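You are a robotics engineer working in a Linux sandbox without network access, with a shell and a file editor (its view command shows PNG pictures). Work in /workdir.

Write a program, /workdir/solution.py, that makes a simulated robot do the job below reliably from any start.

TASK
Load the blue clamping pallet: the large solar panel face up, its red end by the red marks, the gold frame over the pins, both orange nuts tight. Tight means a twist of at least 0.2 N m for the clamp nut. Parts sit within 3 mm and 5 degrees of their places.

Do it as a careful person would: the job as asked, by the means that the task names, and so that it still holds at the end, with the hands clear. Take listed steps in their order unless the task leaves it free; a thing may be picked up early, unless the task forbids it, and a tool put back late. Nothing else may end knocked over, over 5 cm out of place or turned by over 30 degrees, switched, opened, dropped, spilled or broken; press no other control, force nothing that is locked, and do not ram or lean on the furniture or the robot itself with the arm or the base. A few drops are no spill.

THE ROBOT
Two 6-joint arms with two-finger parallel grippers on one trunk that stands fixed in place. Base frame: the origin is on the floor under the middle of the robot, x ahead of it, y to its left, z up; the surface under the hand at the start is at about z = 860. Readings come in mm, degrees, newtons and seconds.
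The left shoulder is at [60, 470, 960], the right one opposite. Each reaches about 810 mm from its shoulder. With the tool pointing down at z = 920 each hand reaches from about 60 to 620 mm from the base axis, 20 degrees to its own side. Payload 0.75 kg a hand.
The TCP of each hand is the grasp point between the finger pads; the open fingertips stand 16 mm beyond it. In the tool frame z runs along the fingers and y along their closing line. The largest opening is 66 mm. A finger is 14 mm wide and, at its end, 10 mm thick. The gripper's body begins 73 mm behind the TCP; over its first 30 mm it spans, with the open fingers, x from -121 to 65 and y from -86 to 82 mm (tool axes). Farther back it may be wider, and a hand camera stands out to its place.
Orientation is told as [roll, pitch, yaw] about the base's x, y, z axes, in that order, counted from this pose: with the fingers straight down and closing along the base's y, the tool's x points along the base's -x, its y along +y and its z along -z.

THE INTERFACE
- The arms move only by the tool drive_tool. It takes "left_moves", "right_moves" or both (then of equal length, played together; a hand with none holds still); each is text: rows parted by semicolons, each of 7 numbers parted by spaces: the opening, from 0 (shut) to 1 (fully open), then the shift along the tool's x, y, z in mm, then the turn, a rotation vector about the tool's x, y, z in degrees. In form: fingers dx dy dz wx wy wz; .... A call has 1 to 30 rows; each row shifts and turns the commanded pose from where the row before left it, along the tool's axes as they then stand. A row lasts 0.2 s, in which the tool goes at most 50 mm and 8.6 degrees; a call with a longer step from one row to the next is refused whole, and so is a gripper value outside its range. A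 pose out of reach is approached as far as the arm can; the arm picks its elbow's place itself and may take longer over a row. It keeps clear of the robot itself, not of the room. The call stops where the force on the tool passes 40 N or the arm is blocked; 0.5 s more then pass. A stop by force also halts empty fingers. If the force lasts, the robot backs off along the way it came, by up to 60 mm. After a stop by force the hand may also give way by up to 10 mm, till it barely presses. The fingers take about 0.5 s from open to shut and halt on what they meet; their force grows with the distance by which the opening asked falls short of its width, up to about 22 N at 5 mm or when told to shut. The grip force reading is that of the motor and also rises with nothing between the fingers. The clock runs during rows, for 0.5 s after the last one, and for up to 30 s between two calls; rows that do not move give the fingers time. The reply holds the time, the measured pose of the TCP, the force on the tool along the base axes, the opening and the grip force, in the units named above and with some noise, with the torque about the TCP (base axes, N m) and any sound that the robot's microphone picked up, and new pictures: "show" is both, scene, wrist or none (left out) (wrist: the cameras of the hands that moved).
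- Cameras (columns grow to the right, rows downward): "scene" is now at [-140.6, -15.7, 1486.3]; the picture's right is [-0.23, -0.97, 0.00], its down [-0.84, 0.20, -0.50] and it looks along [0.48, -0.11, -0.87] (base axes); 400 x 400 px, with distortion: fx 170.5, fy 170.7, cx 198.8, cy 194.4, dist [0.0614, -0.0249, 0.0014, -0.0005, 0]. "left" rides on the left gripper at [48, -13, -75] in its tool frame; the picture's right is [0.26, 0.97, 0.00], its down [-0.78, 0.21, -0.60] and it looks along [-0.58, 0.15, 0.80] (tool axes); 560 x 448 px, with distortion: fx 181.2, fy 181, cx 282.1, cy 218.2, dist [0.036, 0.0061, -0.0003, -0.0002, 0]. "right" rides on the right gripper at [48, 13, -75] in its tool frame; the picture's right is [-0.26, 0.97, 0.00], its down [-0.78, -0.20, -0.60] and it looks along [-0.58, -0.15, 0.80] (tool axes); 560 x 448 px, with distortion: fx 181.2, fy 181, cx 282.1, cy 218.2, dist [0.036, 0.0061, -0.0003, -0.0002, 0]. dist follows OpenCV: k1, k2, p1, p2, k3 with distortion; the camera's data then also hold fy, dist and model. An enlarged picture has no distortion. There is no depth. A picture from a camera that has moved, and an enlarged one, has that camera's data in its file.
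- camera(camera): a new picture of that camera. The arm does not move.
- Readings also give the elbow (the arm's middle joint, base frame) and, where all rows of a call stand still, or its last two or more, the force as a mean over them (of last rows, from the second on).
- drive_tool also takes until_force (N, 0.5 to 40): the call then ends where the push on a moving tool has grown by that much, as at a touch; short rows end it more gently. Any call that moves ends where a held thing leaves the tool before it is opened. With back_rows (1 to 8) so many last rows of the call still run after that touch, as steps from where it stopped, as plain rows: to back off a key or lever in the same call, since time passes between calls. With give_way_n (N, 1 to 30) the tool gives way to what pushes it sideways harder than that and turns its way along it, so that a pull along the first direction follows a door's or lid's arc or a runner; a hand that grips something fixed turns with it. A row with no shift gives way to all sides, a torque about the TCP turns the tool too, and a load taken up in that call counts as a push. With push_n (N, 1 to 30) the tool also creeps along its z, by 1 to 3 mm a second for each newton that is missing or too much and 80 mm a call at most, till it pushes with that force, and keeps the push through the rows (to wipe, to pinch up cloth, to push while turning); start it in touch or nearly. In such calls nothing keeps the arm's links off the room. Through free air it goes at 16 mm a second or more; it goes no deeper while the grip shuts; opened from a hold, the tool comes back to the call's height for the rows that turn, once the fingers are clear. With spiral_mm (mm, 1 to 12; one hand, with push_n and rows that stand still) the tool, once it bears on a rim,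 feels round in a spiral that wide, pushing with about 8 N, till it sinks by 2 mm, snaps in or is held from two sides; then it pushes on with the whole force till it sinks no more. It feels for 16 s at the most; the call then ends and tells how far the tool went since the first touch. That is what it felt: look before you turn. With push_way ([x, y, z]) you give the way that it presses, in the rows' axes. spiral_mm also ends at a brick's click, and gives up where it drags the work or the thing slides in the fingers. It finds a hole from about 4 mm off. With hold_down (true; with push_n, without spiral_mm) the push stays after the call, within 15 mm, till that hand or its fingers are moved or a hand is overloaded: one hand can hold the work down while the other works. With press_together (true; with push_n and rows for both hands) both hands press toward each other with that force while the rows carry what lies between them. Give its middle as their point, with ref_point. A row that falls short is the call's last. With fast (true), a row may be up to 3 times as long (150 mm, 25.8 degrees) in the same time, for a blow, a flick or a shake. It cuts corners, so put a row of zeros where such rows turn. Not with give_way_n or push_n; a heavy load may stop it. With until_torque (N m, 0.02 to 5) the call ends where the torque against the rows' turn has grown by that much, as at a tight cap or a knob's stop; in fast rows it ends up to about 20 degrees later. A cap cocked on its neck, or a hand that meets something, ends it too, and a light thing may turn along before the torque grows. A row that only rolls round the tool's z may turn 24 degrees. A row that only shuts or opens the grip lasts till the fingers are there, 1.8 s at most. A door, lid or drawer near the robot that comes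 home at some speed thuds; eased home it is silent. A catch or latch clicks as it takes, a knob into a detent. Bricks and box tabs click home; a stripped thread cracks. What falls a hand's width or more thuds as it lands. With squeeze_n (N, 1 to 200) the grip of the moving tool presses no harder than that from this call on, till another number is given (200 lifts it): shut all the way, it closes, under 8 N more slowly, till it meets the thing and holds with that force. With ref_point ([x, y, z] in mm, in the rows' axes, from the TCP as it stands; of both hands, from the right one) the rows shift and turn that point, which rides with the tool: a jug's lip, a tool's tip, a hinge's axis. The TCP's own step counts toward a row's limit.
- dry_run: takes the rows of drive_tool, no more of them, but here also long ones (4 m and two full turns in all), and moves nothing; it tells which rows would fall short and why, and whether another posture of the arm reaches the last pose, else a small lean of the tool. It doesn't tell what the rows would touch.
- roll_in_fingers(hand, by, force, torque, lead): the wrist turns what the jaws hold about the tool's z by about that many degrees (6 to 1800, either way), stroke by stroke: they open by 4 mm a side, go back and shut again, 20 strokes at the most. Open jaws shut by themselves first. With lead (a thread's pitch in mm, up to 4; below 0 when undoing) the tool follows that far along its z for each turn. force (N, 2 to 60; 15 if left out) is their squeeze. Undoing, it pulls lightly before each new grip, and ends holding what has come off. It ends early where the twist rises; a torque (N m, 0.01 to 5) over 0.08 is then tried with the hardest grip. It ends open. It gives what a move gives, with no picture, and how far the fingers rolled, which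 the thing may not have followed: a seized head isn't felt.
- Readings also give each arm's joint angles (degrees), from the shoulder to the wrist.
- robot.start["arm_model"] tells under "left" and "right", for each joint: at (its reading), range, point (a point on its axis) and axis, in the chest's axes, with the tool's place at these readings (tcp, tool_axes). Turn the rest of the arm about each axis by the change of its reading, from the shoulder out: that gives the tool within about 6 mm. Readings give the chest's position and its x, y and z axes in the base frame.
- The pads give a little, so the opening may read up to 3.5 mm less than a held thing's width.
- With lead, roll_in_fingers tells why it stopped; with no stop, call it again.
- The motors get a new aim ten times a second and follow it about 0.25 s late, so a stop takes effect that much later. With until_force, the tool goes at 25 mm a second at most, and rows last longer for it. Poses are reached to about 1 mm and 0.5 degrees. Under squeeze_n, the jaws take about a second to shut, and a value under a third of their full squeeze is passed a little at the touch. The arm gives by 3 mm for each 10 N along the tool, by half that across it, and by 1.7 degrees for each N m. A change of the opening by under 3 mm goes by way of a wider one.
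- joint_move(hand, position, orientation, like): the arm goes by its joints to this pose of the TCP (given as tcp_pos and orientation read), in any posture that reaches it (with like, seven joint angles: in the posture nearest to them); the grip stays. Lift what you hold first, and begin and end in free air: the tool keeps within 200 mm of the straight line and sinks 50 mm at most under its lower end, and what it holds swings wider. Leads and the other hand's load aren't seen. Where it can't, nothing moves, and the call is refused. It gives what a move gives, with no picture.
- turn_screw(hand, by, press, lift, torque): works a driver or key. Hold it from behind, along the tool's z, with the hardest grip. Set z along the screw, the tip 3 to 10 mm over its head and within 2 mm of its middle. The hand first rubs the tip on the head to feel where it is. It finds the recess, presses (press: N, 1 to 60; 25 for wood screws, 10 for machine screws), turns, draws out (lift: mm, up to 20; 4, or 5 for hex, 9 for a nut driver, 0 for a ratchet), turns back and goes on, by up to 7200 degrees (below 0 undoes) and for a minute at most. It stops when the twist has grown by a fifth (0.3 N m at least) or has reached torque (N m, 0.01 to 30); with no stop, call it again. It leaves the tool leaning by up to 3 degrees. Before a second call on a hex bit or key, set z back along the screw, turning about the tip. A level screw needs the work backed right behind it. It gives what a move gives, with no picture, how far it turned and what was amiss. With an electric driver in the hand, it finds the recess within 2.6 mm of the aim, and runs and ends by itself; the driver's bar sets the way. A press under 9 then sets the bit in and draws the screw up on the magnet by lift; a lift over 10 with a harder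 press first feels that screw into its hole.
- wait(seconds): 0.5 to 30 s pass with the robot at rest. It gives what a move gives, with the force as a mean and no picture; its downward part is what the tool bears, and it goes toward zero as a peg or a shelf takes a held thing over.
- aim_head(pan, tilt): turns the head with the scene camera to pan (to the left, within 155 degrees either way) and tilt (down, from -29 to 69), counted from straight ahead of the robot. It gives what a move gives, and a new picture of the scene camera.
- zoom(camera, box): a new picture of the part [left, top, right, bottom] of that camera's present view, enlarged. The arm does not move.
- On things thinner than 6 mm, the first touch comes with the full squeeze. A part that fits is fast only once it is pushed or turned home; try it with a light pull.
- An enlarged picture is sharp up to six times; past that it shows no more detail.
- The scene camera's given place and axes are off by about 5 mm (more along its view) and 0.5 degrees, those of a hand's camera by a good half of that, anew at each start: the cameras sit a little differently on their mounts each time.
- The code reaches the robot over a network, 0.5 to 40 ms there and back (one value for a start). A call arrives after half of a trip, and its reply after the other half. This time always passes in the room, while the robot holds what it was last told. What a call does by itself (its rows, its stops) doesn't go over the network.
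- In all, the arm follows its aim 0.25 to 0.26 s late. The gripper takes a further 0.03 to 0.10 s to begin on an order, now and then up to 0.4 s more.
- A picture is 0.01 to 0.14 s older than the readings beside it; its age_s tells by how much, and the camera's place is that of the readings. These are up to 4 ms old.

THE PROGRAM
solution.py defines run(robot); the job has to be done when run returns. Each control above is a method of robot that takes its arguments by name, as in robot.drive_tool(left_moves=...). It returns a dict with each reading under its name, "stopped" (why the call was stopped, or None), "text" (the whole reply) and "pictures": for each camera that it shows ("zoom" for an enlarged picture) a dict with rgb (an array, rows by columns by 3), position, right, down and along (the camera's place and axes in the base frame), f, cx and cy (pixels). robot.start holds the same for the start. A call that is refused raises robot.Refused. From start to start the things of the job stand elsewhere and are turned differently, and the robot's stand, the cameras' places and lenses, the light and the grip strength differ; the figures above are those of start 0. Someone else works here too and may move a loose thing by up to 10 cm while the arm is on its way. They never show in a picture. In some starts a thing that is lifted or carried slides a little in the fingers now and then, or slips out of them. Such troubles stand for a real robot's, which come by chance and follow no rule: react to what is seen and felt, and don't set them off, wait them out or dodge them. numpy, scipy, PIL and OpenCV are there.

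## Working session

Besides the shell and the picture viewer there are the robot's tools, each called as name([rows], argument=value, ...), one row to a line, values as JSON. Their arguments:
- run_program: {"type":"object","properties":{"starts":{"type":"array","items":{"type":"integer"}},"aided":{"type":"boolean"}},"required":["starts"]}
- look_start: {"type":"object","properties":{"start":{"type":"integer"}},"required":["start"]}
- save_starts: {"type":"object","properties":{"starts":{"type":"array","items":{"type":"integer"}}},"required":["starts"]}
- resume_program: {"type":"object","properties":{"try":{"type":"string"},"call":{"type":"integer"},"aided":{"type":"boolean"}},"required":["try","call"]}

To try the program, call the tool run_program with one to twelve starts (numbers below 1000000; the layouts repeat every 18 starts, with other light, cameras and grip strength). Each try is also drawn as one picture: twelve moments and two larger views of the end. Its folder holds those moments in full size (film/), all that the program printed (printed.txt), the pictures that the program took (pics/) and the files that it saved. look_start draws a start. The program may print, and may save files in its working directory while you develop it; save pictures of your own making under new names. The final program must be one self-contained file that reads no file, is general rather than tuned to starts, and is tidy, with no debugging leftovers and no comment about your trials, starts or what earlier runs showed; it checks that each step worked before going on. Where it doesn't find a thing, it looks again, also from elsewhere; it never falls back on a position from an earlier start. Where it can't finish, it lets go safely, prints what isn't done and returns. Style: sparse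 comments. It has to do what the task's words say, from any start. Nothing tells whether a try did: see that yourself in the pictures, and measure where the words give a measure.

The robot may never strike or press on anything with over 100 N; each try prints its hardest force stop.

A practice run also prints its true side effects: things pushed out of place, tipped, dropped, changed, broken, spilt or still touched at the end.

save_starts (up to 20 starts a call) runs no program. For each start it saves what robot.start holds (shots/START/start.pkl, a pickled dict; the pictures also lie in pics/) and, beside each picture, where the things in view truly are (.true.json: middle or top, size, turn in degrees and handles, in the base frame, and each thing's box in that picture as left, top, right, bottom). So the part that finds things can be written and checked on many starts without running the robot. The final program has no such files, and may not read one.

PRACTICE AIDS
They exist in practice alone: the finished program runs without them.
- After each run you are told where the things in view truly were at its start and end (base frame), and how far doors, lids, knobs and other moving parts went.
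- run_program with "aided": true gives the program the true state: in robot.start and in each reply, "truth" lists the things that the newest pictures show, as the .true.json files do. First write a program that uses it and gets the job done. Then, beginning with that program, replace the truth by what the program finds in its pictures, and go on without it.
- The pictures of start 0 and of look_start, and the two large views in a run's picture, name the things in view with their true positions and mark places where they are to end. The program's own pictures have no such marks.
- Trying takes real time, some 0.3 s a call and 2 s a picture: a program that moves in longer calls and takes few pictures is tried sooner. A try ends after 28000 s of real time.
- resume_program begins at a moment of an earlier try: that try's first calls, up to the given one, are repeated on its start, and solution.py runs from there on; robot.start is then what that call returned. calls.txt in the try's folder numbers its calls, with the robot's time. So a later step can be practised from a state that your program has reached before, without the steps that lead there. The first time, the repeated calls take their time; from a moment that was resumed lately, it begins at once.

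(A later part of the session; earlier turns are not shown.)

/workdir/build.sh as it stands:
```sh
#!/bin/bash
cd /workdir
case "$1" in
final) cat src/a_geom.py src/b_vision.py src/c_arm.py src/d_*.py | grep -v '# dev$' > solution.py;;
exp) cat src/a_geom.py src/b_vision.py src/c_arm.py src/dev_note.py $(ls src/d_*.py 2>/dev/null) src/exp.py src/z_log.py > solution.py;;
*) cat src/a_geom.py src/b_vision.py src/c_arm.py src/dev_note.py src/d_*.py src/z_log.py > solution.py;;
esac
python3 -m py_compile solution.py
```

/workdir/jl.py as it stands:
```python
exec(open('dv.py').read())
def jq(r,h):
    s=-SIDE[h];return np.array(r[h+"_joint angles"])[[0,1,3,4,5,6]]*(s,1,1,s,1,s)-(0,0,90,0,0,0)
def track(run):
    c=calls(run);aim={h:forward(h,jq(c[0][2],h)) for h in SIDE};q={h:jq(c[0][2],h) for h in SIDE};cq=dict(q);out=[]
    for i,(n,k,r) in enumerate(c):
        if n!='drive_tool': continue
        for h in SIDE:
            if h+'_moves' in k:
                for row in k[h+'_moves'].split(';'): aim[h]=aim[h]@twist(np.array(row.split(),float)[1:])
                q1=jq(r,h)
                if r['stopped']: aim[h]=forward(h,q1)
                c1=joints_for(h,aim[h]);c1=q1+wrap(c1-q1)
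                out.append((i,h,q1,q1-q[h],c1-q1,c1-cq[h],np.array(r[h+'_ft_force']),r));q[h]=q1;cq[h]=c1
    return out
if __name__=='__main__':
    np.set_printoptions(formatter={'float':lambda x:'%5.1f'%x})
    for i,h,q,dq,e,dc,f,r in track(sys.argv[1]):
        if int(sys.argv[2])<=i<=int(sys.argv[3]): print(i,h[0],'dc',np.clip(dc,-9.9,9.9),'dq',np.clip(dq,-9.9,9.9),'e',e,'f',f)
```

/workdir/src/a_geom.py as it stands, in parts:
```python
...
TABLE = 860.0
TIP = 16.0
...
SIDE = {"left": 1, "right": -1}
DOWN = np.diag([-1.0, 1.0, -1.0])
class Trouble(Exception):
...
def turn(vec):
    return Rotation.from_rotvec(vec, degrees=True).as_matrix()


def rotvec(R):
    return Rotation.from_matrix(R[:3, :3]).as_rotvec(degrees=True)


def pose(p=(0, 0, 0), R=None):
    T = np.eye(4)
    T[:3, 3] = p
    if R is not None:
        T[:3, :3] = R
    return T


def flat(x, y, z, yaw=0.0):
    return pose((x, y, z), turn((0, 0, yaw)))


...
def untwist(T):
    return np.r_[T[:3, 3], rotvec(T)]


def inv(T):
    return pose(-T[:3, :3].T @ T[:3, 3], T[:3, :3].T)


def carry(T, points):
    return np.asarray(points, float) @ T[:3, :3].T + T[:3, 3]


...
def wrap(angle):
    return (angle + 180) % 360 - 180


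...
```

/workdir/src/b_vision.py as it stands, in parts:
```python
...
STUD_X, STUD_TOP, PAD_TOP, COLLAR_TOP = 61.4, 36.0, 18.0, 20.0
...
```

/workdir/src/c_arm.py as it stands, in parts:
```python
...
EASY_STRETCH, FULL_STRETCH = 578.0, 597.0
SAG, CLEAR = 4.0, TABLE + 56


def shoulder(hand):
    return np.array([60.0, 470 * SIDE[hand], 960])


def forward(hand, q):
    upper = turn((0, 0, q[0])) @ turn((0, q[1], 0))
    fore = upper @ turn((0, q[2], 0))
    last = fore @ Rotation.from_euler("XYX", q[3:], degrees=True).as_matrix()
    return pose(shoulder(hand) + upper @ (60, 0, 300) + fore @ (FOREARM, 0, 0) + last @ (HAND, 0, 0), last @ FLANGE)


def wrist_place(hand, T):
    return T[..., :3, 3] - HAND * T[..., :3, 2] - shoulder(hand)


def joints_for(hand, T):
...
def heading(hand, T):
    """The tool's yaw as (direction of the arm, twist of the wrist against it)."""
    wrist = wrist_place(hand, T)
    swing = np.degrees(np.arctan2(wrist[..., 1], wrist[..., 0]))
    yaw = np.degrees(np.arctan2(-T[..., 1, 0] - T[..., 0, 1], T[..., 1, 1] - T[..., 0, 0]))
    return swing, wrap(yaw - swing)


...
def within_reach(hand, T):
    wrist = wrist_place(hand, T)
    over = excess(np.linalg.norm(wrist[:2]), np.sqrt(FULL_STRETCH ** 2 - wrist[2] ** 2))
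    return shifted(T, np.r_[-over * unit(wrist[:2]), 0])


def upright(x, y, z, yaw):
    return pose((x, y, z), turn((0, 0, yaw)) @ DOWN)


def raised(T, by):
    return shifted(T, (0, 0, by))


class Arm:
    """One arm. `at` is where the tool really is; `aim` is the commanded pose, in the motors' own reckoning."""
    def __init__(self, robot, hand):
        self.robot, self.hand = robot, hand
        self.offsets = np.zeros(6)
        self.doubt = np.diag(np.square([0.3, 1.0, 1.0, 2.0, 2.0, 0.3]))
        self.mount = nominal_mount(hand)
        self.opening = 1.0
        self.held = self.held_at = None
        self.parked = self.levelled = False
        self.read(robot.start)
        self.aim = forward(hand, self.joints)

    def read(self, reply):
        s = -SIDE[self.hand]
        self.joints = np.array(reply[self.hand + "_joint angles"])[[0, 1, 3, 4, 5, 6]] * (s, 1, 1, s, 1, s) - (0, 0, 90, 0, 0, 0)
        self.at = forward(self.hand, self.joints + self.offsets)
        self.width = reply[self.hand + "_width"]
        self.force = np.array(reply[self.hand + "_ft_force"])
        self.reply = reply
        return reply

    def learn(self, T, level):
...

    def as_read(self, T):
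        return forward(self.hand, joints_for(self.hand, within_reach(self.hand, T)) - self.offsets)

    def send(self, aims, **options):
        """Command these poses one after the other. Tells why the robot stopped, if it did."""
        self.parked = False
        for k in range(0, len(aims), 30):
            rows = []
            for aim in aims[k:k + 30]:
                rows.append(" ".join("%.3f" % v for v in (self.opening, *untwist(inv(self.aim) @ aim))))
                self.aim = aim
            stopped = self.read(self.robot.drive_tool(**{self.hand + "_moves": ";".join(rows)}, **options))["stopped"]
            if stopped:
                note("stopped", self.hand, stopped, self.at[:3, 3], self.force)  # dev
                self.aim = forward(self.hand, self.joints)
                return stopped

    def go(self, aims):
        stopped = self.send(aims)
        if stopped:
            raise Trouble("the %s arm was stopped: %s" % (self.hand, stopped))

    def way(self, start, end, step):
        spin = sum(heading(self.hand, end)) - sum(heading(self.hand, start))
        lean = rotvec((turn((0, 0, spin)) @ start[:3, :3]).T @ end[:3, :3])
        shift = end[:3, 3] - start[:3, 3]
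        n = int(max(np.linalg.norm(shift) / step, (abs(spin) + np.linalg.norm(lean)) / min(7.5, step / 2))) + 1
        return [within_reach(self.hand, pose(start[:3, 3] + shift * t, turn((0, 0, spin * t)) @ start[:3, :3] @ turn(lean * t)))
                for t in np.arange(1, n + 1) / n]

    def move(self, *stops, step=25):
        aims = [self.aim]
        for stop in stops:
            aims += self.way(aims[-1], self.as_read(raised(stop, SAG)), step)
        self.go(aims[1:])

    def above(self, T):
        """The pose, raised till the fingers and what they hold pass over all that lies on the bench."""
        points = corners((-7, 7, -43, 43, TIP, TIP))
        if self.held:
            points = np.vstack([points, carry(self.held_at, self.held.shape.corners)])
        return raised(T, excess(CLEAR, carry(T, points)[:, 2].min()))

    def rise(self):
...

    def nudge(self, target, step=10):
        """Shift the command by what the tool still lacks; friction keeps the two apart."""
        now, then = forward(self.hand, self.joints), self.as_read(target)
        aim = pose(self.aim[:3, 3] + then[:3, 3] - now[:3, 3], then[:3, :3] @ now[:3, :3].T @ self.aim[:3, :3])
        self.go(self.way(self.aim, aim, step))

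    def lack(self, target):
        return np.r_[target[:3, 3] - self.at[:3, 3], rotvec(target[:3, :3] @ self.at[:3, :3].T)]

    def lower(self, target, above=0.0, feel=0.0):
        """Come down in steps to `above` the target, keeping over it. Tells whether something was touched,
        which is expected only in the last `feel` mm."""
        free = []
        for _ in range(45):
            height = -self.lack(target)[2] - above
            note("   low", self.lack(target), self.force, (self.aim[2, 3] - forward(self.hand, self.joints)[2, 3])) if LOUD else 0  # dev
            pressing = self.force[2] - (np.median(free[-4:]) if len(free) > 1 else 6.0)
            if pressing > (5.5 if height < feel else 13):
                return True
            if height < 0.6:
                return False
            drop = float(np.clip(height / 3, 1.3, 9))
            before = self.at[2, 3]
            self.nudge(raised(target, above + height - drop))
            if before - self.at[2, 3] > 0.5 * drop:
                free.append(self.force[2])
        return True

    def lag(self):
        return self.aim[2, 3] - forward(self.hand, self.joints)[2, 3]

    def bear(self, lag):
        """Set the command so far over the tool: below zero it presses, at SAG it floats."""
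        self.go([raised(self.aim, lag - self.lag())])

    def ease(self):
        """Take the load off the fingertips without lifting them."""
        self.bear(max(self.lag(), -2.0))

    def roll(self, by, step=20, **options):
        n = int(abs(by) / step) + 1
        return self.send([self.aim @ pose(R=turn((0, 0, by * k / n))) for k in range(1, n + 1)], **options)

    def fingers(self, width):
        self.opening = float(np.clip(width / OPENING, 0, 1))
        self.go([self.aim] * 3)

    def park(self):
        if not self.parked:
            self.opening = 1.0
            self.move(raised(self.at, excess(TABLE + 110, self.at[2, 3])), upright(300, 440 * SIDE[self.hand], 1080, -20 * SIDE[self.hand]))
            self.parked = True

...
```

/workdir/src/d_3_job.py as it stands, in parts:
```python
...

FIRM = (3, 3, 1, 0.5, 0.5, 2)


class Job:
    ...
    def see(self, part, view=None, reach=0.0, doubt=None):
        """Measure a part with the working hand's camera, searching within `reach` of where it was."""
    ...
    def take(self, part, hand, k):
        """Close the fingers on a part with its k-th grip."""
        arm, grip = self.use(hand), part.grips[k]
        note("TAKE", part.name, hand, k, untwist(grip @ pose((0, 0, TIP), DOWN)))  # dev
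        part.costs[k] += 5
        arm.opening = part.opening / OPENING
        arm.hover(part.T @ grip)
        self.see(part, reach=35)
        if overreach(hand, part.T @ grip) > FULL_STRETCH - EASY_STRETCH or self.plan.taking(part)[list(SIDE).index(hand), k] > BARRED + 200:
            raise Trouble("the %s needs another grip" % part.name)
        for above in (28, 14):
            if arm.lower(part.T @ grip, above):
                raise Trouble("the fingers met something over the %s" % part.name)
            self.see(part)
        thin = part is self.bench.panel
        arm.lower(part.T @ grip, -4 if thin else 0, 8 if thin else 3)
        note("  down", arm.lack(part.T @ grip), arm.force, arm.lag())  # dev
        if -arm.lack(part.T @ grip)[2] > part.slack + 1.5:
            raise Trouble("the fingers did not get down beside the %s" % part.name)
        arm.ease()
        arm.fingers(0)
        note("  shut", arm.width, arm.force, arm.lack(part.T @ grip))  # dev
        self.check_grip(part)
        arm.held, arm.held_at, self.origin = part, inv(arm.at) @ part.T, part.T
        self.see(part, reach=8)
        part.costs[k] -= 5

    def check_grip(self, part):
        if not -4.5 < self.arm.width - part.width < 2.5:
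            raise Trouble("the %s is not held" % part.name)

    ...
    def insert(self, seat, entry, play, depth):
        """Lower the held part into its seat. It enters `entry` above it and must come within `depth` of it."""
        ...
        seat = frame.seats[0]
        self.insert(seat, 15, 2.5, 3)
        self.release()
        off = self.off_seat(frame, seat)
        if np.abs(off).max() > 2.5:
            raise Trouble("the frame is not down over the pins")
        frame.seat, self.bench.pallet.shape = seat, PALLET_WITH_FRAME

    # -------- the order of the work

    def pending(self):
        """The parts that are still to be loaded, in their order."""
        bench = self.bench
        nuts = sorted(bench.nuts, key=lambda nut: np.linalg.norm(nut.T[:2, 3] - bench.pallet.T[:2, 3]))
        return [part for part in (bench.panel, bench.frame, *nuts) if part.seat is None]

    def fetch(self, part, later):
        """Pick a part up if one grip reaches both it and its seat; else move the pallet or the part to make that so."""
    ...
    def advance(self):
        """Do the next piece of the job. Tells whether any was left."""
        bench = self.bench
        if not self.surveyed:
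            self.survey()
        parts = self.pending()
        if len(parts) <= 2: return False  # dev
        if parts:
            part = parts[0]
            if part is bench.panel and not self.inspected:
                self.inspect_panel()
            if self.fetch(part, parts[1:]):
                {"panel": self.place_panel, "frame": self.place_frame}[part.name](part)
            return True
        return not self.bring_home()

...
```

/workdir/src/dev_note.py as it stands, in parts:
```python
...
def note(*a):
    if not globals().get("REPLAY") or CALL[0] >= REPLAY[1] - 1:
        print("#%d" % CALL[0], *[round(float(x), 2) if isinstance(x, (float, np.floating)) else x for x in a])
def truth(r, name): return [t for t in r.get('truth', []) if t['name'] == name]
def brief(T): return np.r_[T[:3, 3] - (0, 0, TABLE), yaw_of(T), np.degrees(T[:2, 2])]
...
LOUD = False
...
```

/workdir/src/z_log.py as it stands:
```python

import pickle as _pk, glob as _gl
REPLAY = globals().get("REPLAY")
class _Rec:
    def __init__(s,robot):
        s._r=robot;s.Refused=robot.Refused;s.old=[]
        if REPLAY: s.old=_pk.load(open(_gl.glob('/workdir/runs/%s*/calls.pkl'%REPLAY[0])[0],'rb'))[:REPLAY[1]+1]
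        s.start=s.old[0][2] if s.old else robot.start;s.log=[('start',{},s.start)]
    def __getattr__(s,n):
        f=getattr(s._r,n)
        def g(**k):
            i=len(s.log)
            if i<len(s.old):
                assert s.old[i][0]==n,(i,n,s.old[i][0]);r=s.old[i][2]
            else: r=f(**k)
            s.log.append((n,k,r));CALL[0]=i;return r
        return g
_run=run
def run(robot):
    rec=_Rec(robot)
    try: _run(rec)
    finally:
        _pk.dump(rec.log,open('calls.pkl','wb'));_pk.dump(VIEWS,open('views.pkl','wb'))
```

```bash
cd /workdir && cat > tmp/tq.py <<'EOF'
exec(open('jl.py').read().split("if __name__")[0])
def jac(h,q):
    T=forward(h,q);J=[]
    for e in np.eye(6):
        T2=forward(h,q+0.01*e);J.append(np.r_[(T2[:3,3]-T[:3,3])/1000,np.radians(rotvec(T2[:3,:3]@T[:3,:3].T))]/np.radians(0.01))
    return np.array(J).T
np.set_printoptions(formatter={'float':lambda x:'%6.2f'%x})
if __name__=='__main__':
  for run in sys.argv[1:]:
    rows=track(run)
    for hh in SIDE:
        R=[(q,dq,e,dc,-jac(h,q).T@np.r_[f,r[h+'_wrist_torque']]) for i,h,q,dq,e,dc,f,r in rows if h==hh]
        if len(R)<15: continue
        q,dq,e,dc,tau=[np.array(x) for x in zip(*R)]
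        print(run,hh,len(R))
        for j in range(6):
            A=np.c_[e[:,j],np.ones(len(e))];k=np.linalg.lstsq(A,tau[:,j],rcond=None)[0]
            up=(dq[:,j]>0.15)&(dc[:,j]>0);dn=(dq[:,j]<-0.15)&(dc[:,j]<0);st=np.abs(dq[:,j])<0.05
            print('  j%d K %.2f res %.2f | up n%d e %.2f+-%.2f tau %.2f+-%.2f | dn n%d e %.2f+-%.2f tau %.2f+-%.2f | stuck tau %.2f..%.2f'%(j+1,k[0],np.std(A@k-tau[:,j]),up.sum(),np.median(e[up,j]),e[up,j].std(),np.median(tau[up,j]),tau[up,j].std(),dn.sum(),np.median(e[dn,j]),e[dn,j].std(),np.median(tau[dn,j]),tau[dn,j].std(),*np.percentile(tau[st,j],[3,97])))
EOF
python3 tmp/tq.py 020 014 011 013 2>&1 | grep -v Warn
```

```text
020 left 44
  j1 K 0.66 res 0.38 | up n5 e 0.17+-0.33 tau 0.11+-0.26 | dn n3 e -0.07+-0.07 tau -0.32+-0.29 | stuck tau -0.57..0.66
  j2 K 0.36 res 2.03 | up n17 e 0.54+-0.22 tau 0.52+-2.08 | dn n4 e -1.35+-0.52 tau 0.43+-1.45 | stuck tau -1.17..4.75
  j3 K 3.48 res 2.15 | up n16 e 0.38+-0.30 tau 1.60+-0.93 | dn n7 e -0.58+-0.18 tau -5.01+-1.56 | stuck tau -3.43..1.31
  j4 K 0.37 res 0.14 | up n7 e -0.17+-0.09 tau 0.06+-0.11 | dn n9 e -0.15+-0.14 tau 0.01+-0.10 | stuck tau -0.32..0.20
  j5 K -1.37 res 1.78 | up n6 e 0.18+-0.15 tau -3.85+-1.90 | dn n25 e -0.12+-0.34 tau 0.06+-1.45 | stuck tau -0.72..1.04
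  j6 K 0.05 res 0.02 | up n10 e 0.26+-0.30 tau 0.02+-0.02 | dn n10 e -0.12+-0.19 tau -0.03+-0.03 | stuck tau -0.03..0.04
020 right 53
  j1 K 0.65 res 0.23 | up n8 e 0.34+-0.06 tau 0.12+-0.15 | dn n8 e 0.13+-0.24 tau -0.19+-0.12 | stuck tau -0.34..0.49
  j2 K 0.43 res 2.04 | up n15 e 0.63+-0.39 tau 0.88+-1.33 | dn n6 e -0.89+-0.77 tau 0.02+-2.78 | stuck tau -2.75..3.16
  j3 K 0.75 res 2.84 | up n26 e 0.80+-0.92 tau 1.84+-1.91 | dn n9 e 0.25+-1.08 tau -3.33+-0.87 | stuck tau -3.62..1.47
  j4 K -0.01 res 0.11 | up n8 e 0.13+-0.32 tau -0.00+-0.06 | dn n8 e -0.28+-0.34 tau 0.01+-0.11 | stuck tau -0.19..0.08
  j5 K -0.32 res 1.88 | up n9 e -0.86+-0.47 tau -0.90+-1.53 | dn n30 e -0.22+-0.73 tau 0.17+-1.67 | stuck tau -2.99..0.81
  j6 K 0.02 res 0.03 | up n10 e 0.28+-0.26 tau -0.00+-0.03 | dn n11 e -0.08+-0.36 tau -0.01+-0.03 | stuck tau -0.04..0.04
014 left 78
  j1 K 1.11 res 0.32 | up n7 e 0.20+-0.16 tau 0.27+-0.17 | dn n10 e -0.15+-0.13 tau -0.25+-0.30 | stuck tau -0.43..1.08
  j2 K 1.49 res 1.25 | up n30 e 0.23+-0.23 tau 1.15+-0.90 | dn n6 e -1.49+-0.54 tau -0.87+-1.24 | stuck tau -0.32..5.22
  j3 K 3.12 res 1.35 | up n34 e 0.53+-0.27 tau 1.70+-0.81 | dn n6 e -0.37+-0.39 tau -2.76+-1.25 | stuck tau -3.14..3.33
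  j4 K 0.16 res 0.19 | up n10 e 0.00+-0.23 tau 0.01+-0.14 | dn n13 e -0.16+-0.29 tau -0.07+-0.19 | stuck tau -0.24..0.59
  j5 K -0.52 res 0.83 | up n5 e 0.17+-0.14 tau 0.33+-1.36 | dn n48 e -0.29+-0.27 tau 0.06+-0.68 | stuck tau -1.74..0.38
  j6 K 0.05 res 0.03 | up n12 e 0.14+-0.29 tau 0.00+-0.03 | dn n17 e -0.27+-0.22 tau -0.05+-0.03 | stuck tau -0.06..0.06
011 right 118
  j1 K 0.48 res 0.26 | up n6 e 0.34+-0.14 tau 0.04+-0.23 | dn n8 e 0.14+-0.16 tau -0.10+-0.22 | stuck tau -0.39..0.51
  j2 K 2.07 res 1.25 | up n62 e 1.04+-0.27 tau 1.78+-0.61 | dn n11 e -0.78+-0.91 tau 0.25+-1.76 | stuck tau 1.08..7.71
  j3 K 2.98 res 0.94 | up n38 e 0.28+-0.26 tau 2.00+-1.30 | dn n8 e -0.33+-0.53 tau -1.68+-1.80 | stuck tau 0.65..3.87
  j4 K 0.01 res 0.10 | up n6 e -0.25+-0.47 tau -0.13+-0.12 | dn n47 e -0.78+-0.53 tau 0.06+-0.05 | stuck tau -0.09..0.33
  j5 K -0.44 res 0.53 | up n22 e 0.46+-0.30 tau -0.38+-0.40 | dn n76 e -0.32+-0.30 tau 0.27+-0.57 | stuck tau -0.57..0.19
  j6 K 0.01 res 0.04 | up n52 e 0.52+-0.53 tau -0.06+-0.04 | dn n11 e 0.38+-0.58 tau -0.01+-0.03 | stuck tau -0.11..0.02
013 right 120
  j1 K 1.51 res 0.56 | up n15 e 0.79+-0.24 tau 0.82+-0.63 | dn n6 e 0.04+-0.11 tau -0.02+-0.38 | stuck tau -1.08..1.18
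  j2 K 1.66 res 2.16 | up n14 e 0.89+-0.20 tau 1.56+-1.63 | dn n10 e -1.01+-0.89 tau 0.42+-2.53 | stuck tau -1.72..6.91
  j3 K 5.20 res 1.39 | up n32 e 0.39+-0.35 tau 3.31+-1.74 | dn n11 e -0.44+-0.48 tau -2.86+-2.28 | stuck tau -2.46..5.65
  j4 K 0.54 res 0.38 | up n9 e -0.19+-0.15 tau -0.22+-0.31 | dn n12 e -0.35+-0.34 tau 0.30+-0.40 | stuck tau -0.38..1.15
  j5 K -0.94 res 1.21 | up n10 e 0.17+-0.24 tau -0.73+-1.09 | dn n50 e -0.35+-0.32 tau 0.68+-1.11 | stuck tau -1.75..2.40
  j6 K 0.02 res 0.03 | up n25 e 0.62+-0.29 tau -0.01+-0.04 | dn n16 e 0.06+-0.18 tau -0.02+-0.02 | stuck tau -0.07..0.05
```

```bash
cd /workdir && cat > src/exp.py <<'EOF'
def run(robot):
    for h in SIDE:
        a = Arm(robot, h); s = SIDE[h]
        like = robot.start[h + "_joint angles"]
        p = np.round(a.at[:3, 3]) + (0, 0, 10)
        r = a.read(robot.joint_move(hand=h, position=[float(v) for v in p], orientation=[0, 0, 0], like=like))
        a.aim = upright(*p, 0)
        print(h, p, r[h + "_tcp_pos"], r[h + "_orientation"], r["clock"], wrap(joints_for(h, a.aim) - a.joints))
        for x, y in ((300, 250), (420, 150), (460, 70)):
            a.go(a.way(a.aim, upright(x, y * s, 1000, -30 * s), 25))
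            q = joints_for(h, a.aim); es = []
            for sg in (1, -1, 1, -1):
                for m in (1.5, 2.0, 2.5):
                    a.go(a.way(a.aim, forward(h, q + sg * m * np.array([0.5, 0.8, -0.7, 0.6, 0.6, 0.6])), 15))
                    es.append(wrap(joints_for(h, a.aim) - a.joints))
            es = np.array(es).reshape(2, 2, 3, 6); u, d = es[:, 0].reshape(-1, 6), es[:, 1].reshape(-1, 6)
            print(h, round(np.linalg.norm(wrist_place(h, a.aim))), "c", (u.mean(0) + d.mean(0)) / 2, "d", np.abs(u.mean(0) - d.mean(0)) / 2, "sd", (u.std(0) + d.std(0)) / 2)
        a.park()
EOF
./build.sh exp
```

```text
(no output)
```

run_program(starts=[13,23])

```text
start 13: the program ran to its end; ended at 79 s after 82 calls; force stops 0; side effects: none; picture: runs/021_start13/film.png
truly, at the start (base frame, mm): clamping pallet middle [373.0, -23.0, 878.0], turned -39.0 degrees; large solar panel middle [379.0, -253.0, 875.0], turned -50.0 degrees; clamp frame middle [369.0, 163.0, 864.0], turned 166.0 degrees; clamp nut middle [354.0, 253.0, 867.0], turned -78.0 degrees; clamp nut middle [446.0, 257.0, 867.0], turned -7.0 degrees; ribbed parts board middle [394.0, -236.0, 867.0], turned -85.0 degrees; stopper switch middle [575.0, 150.0, 924.0], turned to 0.0 degrees (shut 0.0, open 90.0); emergency stop button middle [575.0, -80.0, 939.0], slid to 0.0 (shut 0.0, open 8.0); belt switch middle [575.0, 205.0, 924.0], turned to 50.0 degrees (shut 0.0, open 100.0); clamp switch middle [575.0, 95.0, 924.0], turned to 0.0 degrees (shut 0.0, open 90.0); main switch middle [575.0, -15.0, 923.0], turned to 90.0 degrees (shut 0.0, open 90.0); wiping sponge middle [550.0, -172.0, 871.0]; reset button middle [575.0, 40.0, 917.0], slid to -0.0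 (shut 0.0, open 4.0); ink pad middle [553.0, -250.0, 865.0], turned -90.0 degrees; rubber stamp middle [555.0, -312.0, 890.0], turned -2.0 degrees
truly, at the end (base frame, mm): clamping pallet middle [373.0, -23.0, 878.0], turned -39.0 degrees; large solar panel middle [379.0, -253.0, 875.0], turned -50.0 degrees; clamp frame middle [369.0, 163.0, 864.0], turned 166.0 degrees; clamp nut middle [354.0, 253.0, 867.0], turned -78.0 degrees; clamp nut middle [446.0, 257.0, 867.0], turned -7.0 degrees; ribbed parts board middle [394.0, -236.0, 867.0], turned -85.0 degrees; rubber stamp middle [555.0, -312.0, 890.0], turned -2.0 degrees; ink pad middle [553.0, -250.0, 865.0], turned -90.0 degrees; belt switch middle [575.0, 205.0, 924.0], turned to 50.0 degrees (shut 0.0, open 100.0); wiping sponge middle [550.0, -172.0, 871.0]; stopper switch middle [575.0, 150.0, 924.0], turned to 0.0 degrees (shut 0.0, open 90.0)
truly, parts that move: stopper switch turns from 0 (shut) to 90 (open) degrees: 0 at the start, 0 to 0 on the way, 0 at the end; emergency stop button slides from 0 (shut) to 8 (open) mm: 0 at the start, 0 to 0 on the way, 0 at the end; belt switch turns from 0 (shut) to 100 (open) degrees: 50 at the start, 50 to 50 on the way, 50 at the end; clamp switch turns from 0 (shut) to 90 (open) degrees: 0 at the start, 0 to 0 on the way, 0 at the end; main switch turns from 0 (shut) to 90 (open) degrees: 90 at the start, 90 to 90 on the way, 90 at the end; reset button slides from 0 (shut) to 4 (open) mm: -0 at the start, -0 to -0 on the way, -0 at the end; test button slides from 0 (shut) to 4 (open) mm: -0 at the start, -0 to -0 on the way, -0 at the end
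left [ 306.  180. 1114.] [304.0, 180.7, 1107.8] [0.4, 0.4, 0.0] 0.8 [ 0.01 -0.1  -0.94  0.1   0.44 -0.09]
left 398 c [-0.02 -1.02 -0.39 -0.08  0.13 -0.08] d [0.12 0.88 0.44 0.19 0.24 0.07] sd [0.1  0.19 0.12 0.1  0.15 0.18]
left 534 c [-0.08 -1.59 -0.03  0.04 -0.18 -0.04] d [0.14 1.16 0.32 0.17 0.16 0.19] sd [0.07 0.1  0.18 0.12 0.2  0.17]
left 595 c [ 0.04 -1.69 -0.29 -0.03 -0.02  0.09] d [0.13 1.01 0.22 0.22 0.04 0.06] sd [0.07 0.22 0.44 0.07 0.37 0.09]
right [ 275.  -93. 1083.] [274.9, -95.3, 1077.6] [-0.7, 0.3, 0.1] 39.7 [ 0.   -0.26 -0.75  0.    0.2   0.2 ]
right 398 c [ 0.09 -1.   -0.47  0.04  0.1   0.19] d [0.13 0.79 0.48 0.19 0.29 0.12] sd [0.12 0.17 0.11 0.13 0.16 0.2 ]
right 534 c [-0.04 -1.47 -0.35  0.01 -0.04  0.05] d [0.19 1.15 0.43 0.14 0.18 0.3 ] sd [0.05 0.16 0.26 0.1  0.19 0.16]
right 595 c [ 0.03 -1.88  0.05 -0.06 -0.24  0.09] d [0.17 1.17 0.11 0.12 0.08 0.09] sd [0.03 0.24 0.52 0.12 0.36 0.06]

start 23: the program ran to its end; ended at 77 s after 82 calls; force stops 0; side effects: none; picture: runs/021_start23/film.png
truly, at the start (base frame, mm): clamping pallet middle [332.0, 39.0, 878.0], turned -114.0 degrees; large solar panel middle [338.0, -197.0, 869.0], turned 114.0 degrees; clamp frame middle [425.0, 211.0, 864.0], turned 174.0 degrees; clamp nut middle [287.0, 230.0, 867.0], turned 169.0 degrees; clamp nut middle [333.0, 290.0, 867.0], turned 87.0 degrees; belt switch middle [575.0, 255.0, 924.0], turned to 50.0 degrees (shut 0.0, open 100.0); stopper switch middle [575.0, 200.0, 924.0], turned to 0.0 degrees (shut 0.0, open 90.0); ribbed parts board middle [393.0, -202.0, 867.0], turned -78.0 degrees; clamp switch middle [575.0, 145.0, 924.0], turned to 0.0 degrees (shut 0.0, open 90.0); reset button middle [575.0, 90.0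, 917.0], slid to -0.0 (shut 0.0, open 4.0); emergency stop button middle [575.0, -30.0, 939.0], slid to 0.0 (shut 0.0, open 8.0); main switch middle [575.0, 35.0, 923.0], turned to 90.0 degrees (shut 0.0, open 90.0); wiping sponge middle [550.0, -122.0, 871.0]; ink pad middle [553.0, -200.0, 865.0], turned -90.0 degrees; rubber stamp middle [555.0, -262.0, 890.0], turned -2.0 degrees
truly, at the end (base frame, mm): clamping pallet middle [332.0, 39.0, 878.0], turned -114.0 degrees; large solar panel middle [338.0, -197.0, 869.0], turned 114.0 degrees; clamp frame middle [425.0, 211.0, 864.0], turned 174.0 degrees; clamp nut middle [287.0, 230.0, 867.0], turned 169.0 degrees; clamp nut middle [333.0, 290.0, 867.0], turned 87.0 degrees; ribbed parts board middle [393.0, -202.0, 867.0], turned -78.0 degrees; rubber stamp middle [555.0, -262.0, 890.0], turned -2.0 degrees; belt switch middle [575.0, 255.0, 924.0], turned to 50.0 degrees (shut 0.0, open 100.0); stopper switch middle [575.0, 200.0, 924.0], turned to 0.0 degrees (shut 0.0, open 90.0); ink pad middle [553.0, -200.0, 865.0], turned -90.0 degrees; clamp switch middle [575.0, 145.0, 924.0], turned to 0.0 degrees (shut 0.0, open 90.0); wiping sponge middle [550.0, -122.0, 871.0]
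truly, parts that move: belt switch turns from 0 (shut) to 100 (open) degrees: 50 at the start, 50 to 50 on the way, 50 at the end; stopper switch turns from 0 (shut) to 90 (open) degrees: 0 at the start, 0 to 0 on the way, 0 at the end; clamp switch turns from 0 (shut) to 90 (open) degrees: 0 at the start, 0 to 0 on the way, 0 at the end; reset button slides from 0 (shut) to 4 (open) mm: -0 at the start, -0 to -0 on the way, -0 at the end; emergency stop button slides from 0 (shut) to 8 (open) mm: 0 at the start, 0 to 0 on the way, 0 at the end; main switch turns from 0 (shut) to 90 (open) degrees: 90 at the start, 90 to 90 on the way, 90 at the end; test button slides from 0 (shut) to 4 (open) mm: -0 at the start, -0 to -0 on the way, -0 at the end
left [ 342.  240. 1083.] [341.6, 240.6, 1075.5] [0.5, 0.7, 0.0] 0.8 [-0.1  -0.37 -0.92  0.1   0.39 -0.2 ]
left 398 c [ 0.01 -1.15 -0.14  0.06 -0.13 -0.06] d [0.19 0.86 0.45 0.17 0.33 0.2 ] sd [0.07 0.21 0.1  0.08 0.1  0.16]
left 534 c [-0.06 -1.52 -0.25  0.07 -0.05 -0.09] d [0.19 1.2  0.43 0.18 0.3  0.31] sd [0.08 0.19 0.29 0.12 0.18 0.14]
left 595 c [ 0.05 -1.62 -0.42 -0.03  0.11  0.03] d [0.12 1.2  0.34 0.17 0.29 0.03] sd [0.06 0.32 0.35 0.16 0.23 0.07]
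right [ 288.  -34. 1081.] [288.4, -34.5, 1073.6] [-0.6, 0.2, 0.2] 39.0 [-0.11  0.03 -1.32  0.    0.8   0.09]
right 398 c [-0.04 -1.1  -0.33  0.01  0.12  0.03] d [0.17 0.86 0.63 0.19 0.39 0.18] sd [0.11 0.19 0.14 0.13 0.09 0.17]
right 534 c [-0.03 -1.67 -0.23  0.01  0.06  0.04] d [0.13 1.18 0.58 0.17 0.33 0.18] sd [0.06 0.13 0.21 0.13 0.23 0.11]
right 595 c [ 0.   -2.18  0.75  0.02 -0.52  0.04] d [0.17 1.22 0.28 0.21 0.2  0.21] sd [0.06 0.31 0.47 0.15 0.31 0.11]
```

```bash
cd /workdir
python3 - <<'EOF'
s=open('src/c_arm.py').read()
s=s.replace('''SAG, CLEAR = 4.0, TABLE + 56
''','''CLEAR = TABLE + 56
''')
s=s.replace('''def upright(x, y, z, yaw):''','''def softness(hand, q):
    """How far each joint's command must lead it: against gravity, and either way against friction."""
    reach = np.linalg.norm(carry(forward(hand, q), (0, 0, -30))[:2] - shoulder(hand)[:2])
    return np.array([0, -0.003 * reach, -0.3, 0, 0, 0]), np.array([0.12, 0.0018 * reach, 0.35, 0.12, 0.2, 0.12])


def upright(x, y, z, yaw):''')
s=s.replace('''        self.read(robot.start)
        self.aim = forward(hand, self.joints)
''','''        self.trim = np.zeros(6)
        start = robot.start[hand + "_tcp_pos"]
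        self.read(robot.joint_move(hand=hand, position=start, orientation=[0, 0, 0], like=robot.start[hand + "_joint angles"]))
        self.aim = upright(*start, 0)
''')
s=s.replace('''        self.reply = reply
        return reply
''','''        self.torque = reply[self.hand + "_wrist_torque"][2]
        self.reply = reply
''')
a=s.index('    def as_read(self, T):');b=s.index('    def above(self, T):')
s=s[:a]+'''    def send(self, aims, **options):
        """Command these poses one after the other. Tells why the robot stopped, if it did."""
        self.parked = False
        for k in range(0, len(aims), 30):
            rows = []
            for aim in aims[k:k + 30]:
                rows.append(" ".join("%.3f" % v for v in (self.opening, *untwist(inv(self.aim) @ aim))))
                self.aim = aim
            self.read(self.robot.drive_tool(**{self.hand + "_moves": ";".join(rows)}, **options))
            if self.reply["stopped"]:
                note("stopped", self.hand, self.reply["stopped"], self.at[:3, 3], self.force)  # dev
                self.aim = forward(self.hand, self.joints)
                return self.reply["stopped"]

    def go(self, aims, step=40):
        stopped = self.send([aim for start, end in zip([self.aim, *aims], aims) for aim in self.way(start, end, step, 8.4)])
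        if stopped:
            raise Trouble("the %s arm was stopped: %s" % (self.hand, stopped))

    def way(self, start, end, step, angle):
        spin = sum(heading(self.hand, end)) - sum(heading(self.hand, start))
        lean = rotvec((turn((0, 0, spin)) @ start[:3, :3]).T @ end[:3, :3])
        shift = end[:3, 3] - start[:3, 3]
        n = int(max(np.linalg.norm(shift) / step, (abs(spin) + np.linalg.norm(lean)) / angle)) + 1
        return [within_reach(self.hand, pose(start[:3, 3] + shift * t, turn((0, 0, spin * t)) @ start[:3, :3] @ turn(lean * t)))
                for t in np.arange(1, n + 1) / n]

    def joints_at(self, T):
        return joints_for(self.hand, within_reach(self.hand, T)) - self.offsets

    def aim_for(self, q, motion):
        """The command that brings the joints to q when they get there by this motion."""
        sag, play = softness(self.hand, q)
        return forward(self.hand, q + sag + self.trim + play * np.clip(wrap(motion) / 0.15, -1, 1))

    def move(self, *stops, step=25):
        path = [T for start, end in zip([self.at, *stops], stops) for T in self.way(start, end, step, min(7.0, step / 2))]
        joints = np.array([self.joints, *map(self.joints_at, path)])
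        self.trim = np.zeros(6)
        self.go([self.aim_for(q, motion) for q, motion in zip(joints[1:], np.diff(joints, axis=0))])

'''+s[b:]
a=s.index('    def nudge(self');b=s.index('    def lack(self')
s=s[:a]+'''    def nudge(self, target):
        """A short move that also makes up for what the last one fell short."""
        sag, play = softness(self.hand, self.joints)
        lead = wrap(joints_for(self.hand, self.aim) - self.joints) - sag
        self.trim = np.clip(self.trim, lead - play, lead + play)
        q = self.joints_at(target)
        self.go([self.aim_for(q, q - self.joints)], 10)

'''+s[b:]
a=s.index('    def lower(self');b=s.index('    def roll(self')
s=s[:a]+'''    def lower(self, target, above=0.0, feel=0.0):
        """Come down in steps to `above` the target, keeping over it. Tells whether something was touched,
        which is expected only in the last `feel` mm."""
        friction = 4.0
        for _ in range(45):
            lack = self.lack(target)
            height, aside = -lack[2] - above, np.linalg.norm(lack[:2])
            note("   low", lack, self.force, self.trim) if LOUD else 0  # dev
            if self.force[2] > friction + (4.5 if height < feel else 12):
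                return True
            if height < 0.6:
                return False
            drop = float(np.clip(height / 3, 1.3, 9)) * (0.4 if aside > 1 + height / 5 else 1)
            before = self.at[2, 3]
            self.nudge(raised(target, above + height - drop))
            if before - self.at[2, 3] > 0.7 * drop:
                friction = np.clip(self.force[2], friction, friction + 1)
        return True

    def bear(self, depth=0.0):
        """Let the tool float where it is, or bear down by a command so many mm deeper."""
        self.trim = np.zeros(6)
        self.go([raised(self.aim_for(self.joints, np.zeros(6)), -depth)], 10)

'''+s[b:]
s=s.replace("self.go([self.aim] * 3)","self.go([self.aim] * 3)")
open('src/c_arm.py','w').write(s)
s=open('src/d_3_job.py').read()
s=s.replace("arm.ease()","arm.bear(3)").replace(", arm.lag())",")")
open('src/d_3_job.py','w').write(s)
EOF
grep -n "lag\|ease\|SAG\|as_read" src/*.py
```

```text
src/d_3_job.py:136:    def release(self):
src/d_3_job.py:149:        self.release()
src/d_3_job.py:166:            self.release()
src/d_3_job.py:237:        self.release()
src/d_3_job.py:246:        self.release()
```

```bash
cd /workdir && python3 - <<'EOF'
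s=open('src/d_3_job.py').read()
s=s.replace('''    # -------- the order of the work
''','''    def place_nut(self, nut):
        arm, pallet = self.arm, self.bench.pallet
        taken = [other.seat[0, 3] for other in self.bench.nuts if other.seat is not None]
        seat = next(seat for seat in nut.seats if all(x * seat[0, 3] < 0 for x in taken))
        twisted = heading(arm.hand, pallet.T @ seat @ pose(R=DOWN))[1]
        seat = seat @ flat(0, 0, 0, np.clip(twisted, -140, 140) - twisted)
        arm.held_at = pose(arm.held_at[:3, 3], DOWN)
        self.insert(seat, 0, 1.8, 1.5)
        arm.bear(BEARING)
        arm.roll(-STROKE - arm.joints[5])
        arm.roll(STROKE - arm.joints[5])
        arm.held, nut.seat = None, flat(seat[0, 3], 0, STUD_TOP - 2.5)
        self.run_down(nut)

    def regrip(self, nut, wrist):
        """Open the fingers, wind the wrist to this angle and close them on the nut again."""
        arm, pallet = self.arm, self.bench.pallet
        arm.bear()
        arm.fingers(nut.opening)
        arm.roll(wrist - arm.joints[5])
        self.see(pallet, doubt=(5, 5, 2, 0.5, 0.5, 4))
        self.see(nut)
        off = carry(inv(pallet.T @ nut.seat), nut.T[:3, 3])
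        note("  nut off", off)  # dev
        if np.hypot(*off[:2]) > 4:
            raise Trouble("the nut is not on its stud")
        target = upright(*nut.T[:2, 3], pallet.T[2, 3] + NUT_GRIP + TIP, sum(heading(arm.hand, arm.at)))
        for _ in range(8):
            if (np.abs(arm.lack(target)[:3]) < (1, 1, 1.5)).all():
                break
            arm.nudge(target)
        note("  regrip", arm.lack(target))  # dev
        arm.fingers(0)
        self.check_grip(nut)

    # -------- the order of the work
''')
s=s.replace('''FIRM = (3, 3, 1, 0.5, 0.5, 2)
''','''FIRM = (3, 3, 1, 0.5, 0.5, 2)
STROKE, NUT_GRIP, BEARING = 160.0, 35.5, 8.0
''')
s=s.replace('''        if len(parts) <= 2: return False  # dev
''','')
s=s.replace('''{"panel": self.place_panel, "frame": self.place_frame}''','''{"panel": self.place_panel, "frame": self.place_frame, "nut": self.place_nut}''')
open('src/d_3_job.py','w').write(s)
EOF
cat > src/exp.py <<'EOF'
def tr(a):
    p = truth(a.reply, "clamping pallet"); n = [t for t in truth(a.reply, "clamp nut") if t["centre"][2] > 880]
    return [t["centre"] + [t["yaw"]] for t in p + n], (wrap(n[0]["yaw"] - p[0]["yaw"]) if p and n else None)
def run_down(self, nut):
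    a = self.arm
    for k in range(4):
        self.regrip(nut, -STROKE)
        a.bear(BEARING)
        a.roll(STROKE - a.joints[5], show="wrist"); note("stroke", k, a.torque, a.force, brief(a.at), *tr(a))
        if k == 3: raise Trouble("end")
Job.run_down = run_down
EOF
./build.sh exp
```

```text
(no output)
```

run_program(starts=[13], aided=true)

```text
start 13: the program ran to its end; ended at 61 s after 67 calls; force stops 0; side effects: none; picture: runs/022_start13/film.png
truly, at the start (base frame, mm): clamping pallet middle [373.0, -23.0, 878.0], turned -39.0 degrees; large solar panel middle [379.0, -253.0, 875.0], turned -50.0 degrees; clamp frame middle [369.0, 163.0, 864.0], turned 166.0 degrees; clamp nut middle [354.0, 253.0, 867.0], turned -78.0 degrees; clamp nut middle [446.0, 257.0, 867.0], turned -7.0 degrees; ribbed parts board middle [394.0, -236.0, 867.0], turned -85.0 degrees; stopper switch middle [575.0, 150.0, 924.0], turned to 0.0 degrees (shut 0.0, open 90.0); emergency stop button middle [575.0, -80.0, 939.0], slid to 0.0 (shut 0.0, open 8.0); belt switch middle [575.0, 205.0, 924.0], turned to 50.0 degrees (shut 0.0, open 100.0); clamp switch middle [575.0, 95.0, 924.0], turned to 0.0 degrees (shut 0.0, open 90.0); main switch middle [575.0, -15.0, 923.0], turned to 90.0 degrees (shut 0.0, open 90.0); wiping sponge middle [550.0, -172.0, 871.0]; reset button middle [575.0, 40.0, 917.0], slid to -0.0 (shut 0.0, open 4.0); ink pad middle [553.0, -250.0, 865.0], turned -90.0 degrees; rubber stamp middle [555.0, -312.0, 890.0], turned -2.0 degrees
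truly, at the end (base frame, mm): clamping pallet middle [373.0, -23.0, 878.0], turned -39.0 degrees; large solar panel middle [376.0, -19.0, 881.0], turned -39.0 degrees; clamp frame middle [369.0, 163.0, 864.0], turned 166.0 degrees; clamp nut middle [354.0, 253.0, 867.0], turned -78.0 degrees; clamp nut middle [446.0, 257.0, 867.0], turned -7.0 degrees; main switch middle [575.0, -15.0, 923.0], turned to 90.0 degrees (shut 0.0, open 90.0); reset button middle [575.0, 40.0, 917.0], slid to -0.0 (shut 0.0, open 4.0); emergency stop button middle [575.0, -80.0, 939.0], slid to 0.0 (shut 0.0, open 8.0); clamp switch middle [575.0, 95.0, 924.0], turned to 0.0 degrees (shut 0.0, open 90.0); ribbed parts board middle [394.0, -236.0, 867.0], turned -85.0 degrees; wiping sponge middle [550.0, -172.0, 871.0]; stopper switch middle [575.0, 150.0, 924.0], turned to 0.0 degrees (shut 0.0, open 90.0); belt switch middle [575.0, 205.0, 924.0], turned to 50.0 degrees (shut 0.0, open 100.0); ink pad middle [553.0, -250.0, 865.0], turned -90.0 degrees; rubber stamp middle [555.0, -312.0, 890.0], turned -2.0 degrees; antistatic brush middle [692.0, -172.0, 869.0], turned 10.0 degrees
truly, parts that move: stopper switch turns from 0 (shut) to 90 (open) degrees: 0 at the start, 0 to 0 on the way, 0 at the end; emergency stop button slides from 0 (shut) to 8 (open) mm: 0 at the start, 0 to 0 on the way, 0 at the end; belt switch turns from 0 (shut) to 100 (open) degrees: 50 at the start, 50 to 50 on the way, 50 at the end; clamp switch turns from 0 (shut) to 90 (open) degrees: 0 at the start, 0 to 0 on the way, 0 at the end; main switch turns from 0 (shut) to 90 (open) degrees: 90 at the start, 90 to 90 on the way, 90 at the end; reset button slides from 0 (shut) to 4 (open) mm: -0 at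 the start, -0 to -0 on the way, -0 at the end
2.69]))]
#17   fit board 4 79 0.58 [ 384.13 -201.62   -0.09   -0.65    0.01    0.03] [2.25 2.41 1.97 0.96 0.97 0.98]
#17 TAKE panel right 31 [0. 0. 0. 0. 0. 0.]
#19   seek panel [(0.86, array([ 382.95, -249.48,   14.82,  -50.74]))]
#19   fit panel 5 371 0.86 [ 382.52 -248.99   14.53  -51.12    0.07   -0.38] [0.07 0.05 0.25 0.78 0.32 0.09]
#25   fit panel 6 421 0.99 [ 382.89 -249.18   14.31  -50.95   -0.21   -0.26] [0.04 0.03 0.13 0.39 0.17 0.06]
#30   fit panel 7 421 0.99 [ 382.42 -249.15   14.17  -50.94   -0.1    -0.26] [0.04 0.03 0.11 0.35 0.15 0.06]
#34   down [ 0.46  0.69  4.6   0.1  -0.07  0.02] [3.9 2.2 0.7]
#36   shut 48.8 [-5.2 -2.6 -0.3] [-2.44 -0.    0.96 -0.08  0.05 -0.03]
#37   seek panel [(0.85, array([ 384.42, -249.15,   14.17,  -50.94]))]
#37   fit panel 8 363 0.99 [ 383.93 -248.13   15.14  -50.59   -0.92   -0.35] [0.05 0.03 0.13 0.37 0.17 0.07]
#39   fit panel 9 363 0.99 [ 386.79 -247.39   61.82  -50.49   -0.52   -0.2 ] [0.04 0.03 0.12 0.32 0.16 0.06]
#39   held [ 1.34  0.07 -1.94 -0.59  0.49 -0.33]
#41   fit panel 10 278 0.76 [377.46 -17.42  65.59 -39.47  -0.1   -0.25] [0.07 0.05 0.19 0.55 0.26 0.09]
#41   seek pallet [(0.41, array([374.81, -18.74,   0.1 , -39.52]))]
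#41   fit pallet 10 172 0.97 [373.86 -17.95  -0.93 -39.56  -0.14  -0.31] [0.08 0.1  0.43 0.67 0.46 0.12]
#41   off [ 2.33  3.08 48.51 -0.07 -0.01  0.09] [-11.5 -16.4  -4.2]
#46   fit panel 11 278 0.76 [373.59 -17.26  31.56 -39.64  -0.18  -0.57] [0.07 0.05 0.2  0.57 0.27 0.09]
#46   fit pallet 11 248 1.0 [373.44 -18.81  -1.81 -39.45  -0.15  -0.4 ] [0.06 0.07 0.12 0.28 0.12 0.08]
#46   off [-0.95  1.53 15.36  0.15  0.09 -0.2 ] [ 9.5 13.4  1.6]
#50   fit panel 12 278 0.76 [372.41 -20.6   21.06 -39.38   0.03  -0.26] [0.08 0.06 0.21 0.63 0.3  0.1 ]
#50   fit pallet 12 230 1.0 [374.26 -18.77  -0.53 -39.56  -0.18  -0.44] [0.08 0.07 0.12 0.29 0.1  0.08]
#50   off [-0.31 -2.41  3.61 -0.27  0.05  0.19] [4.4 7.  0.8]
#63   fit panel 13 285 0.78 [374.58 -18.12  18.19 -39.51  -0.19  -0.79] [0.07 0.05 0.19 0.57 0.26 0.1 ]
#63   fit pallet 13 228 1.0 [374.14 -18.35  -0.48 -39.45  -0.26  -0.45] [0.08 0.07 0.12 0.27 0.1  0.09]
#63   off [ 0.17  0.62  0.67  0.22  0.28 -0.06] [6.9 9.7 9.9]
#67   fit panel 14 352 0.86 [377.06 -14.81  18.97 -39.63  -2.05  -3.14] [0.09 0.09 0.35 0.77 0.42 0.13]
#67   fit pallet 14 357 1.0 [373.99 -17.83  -1.34 -39.49  -0.21  -0.57] [0.06 0.05 0.14 0.28 0.15 0.06]
#67   SEATED panel [ 0.38  4.49  2.26  3.16  0.22 -0.14]
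#67 TROUBLE the panel is not down in its nest
```

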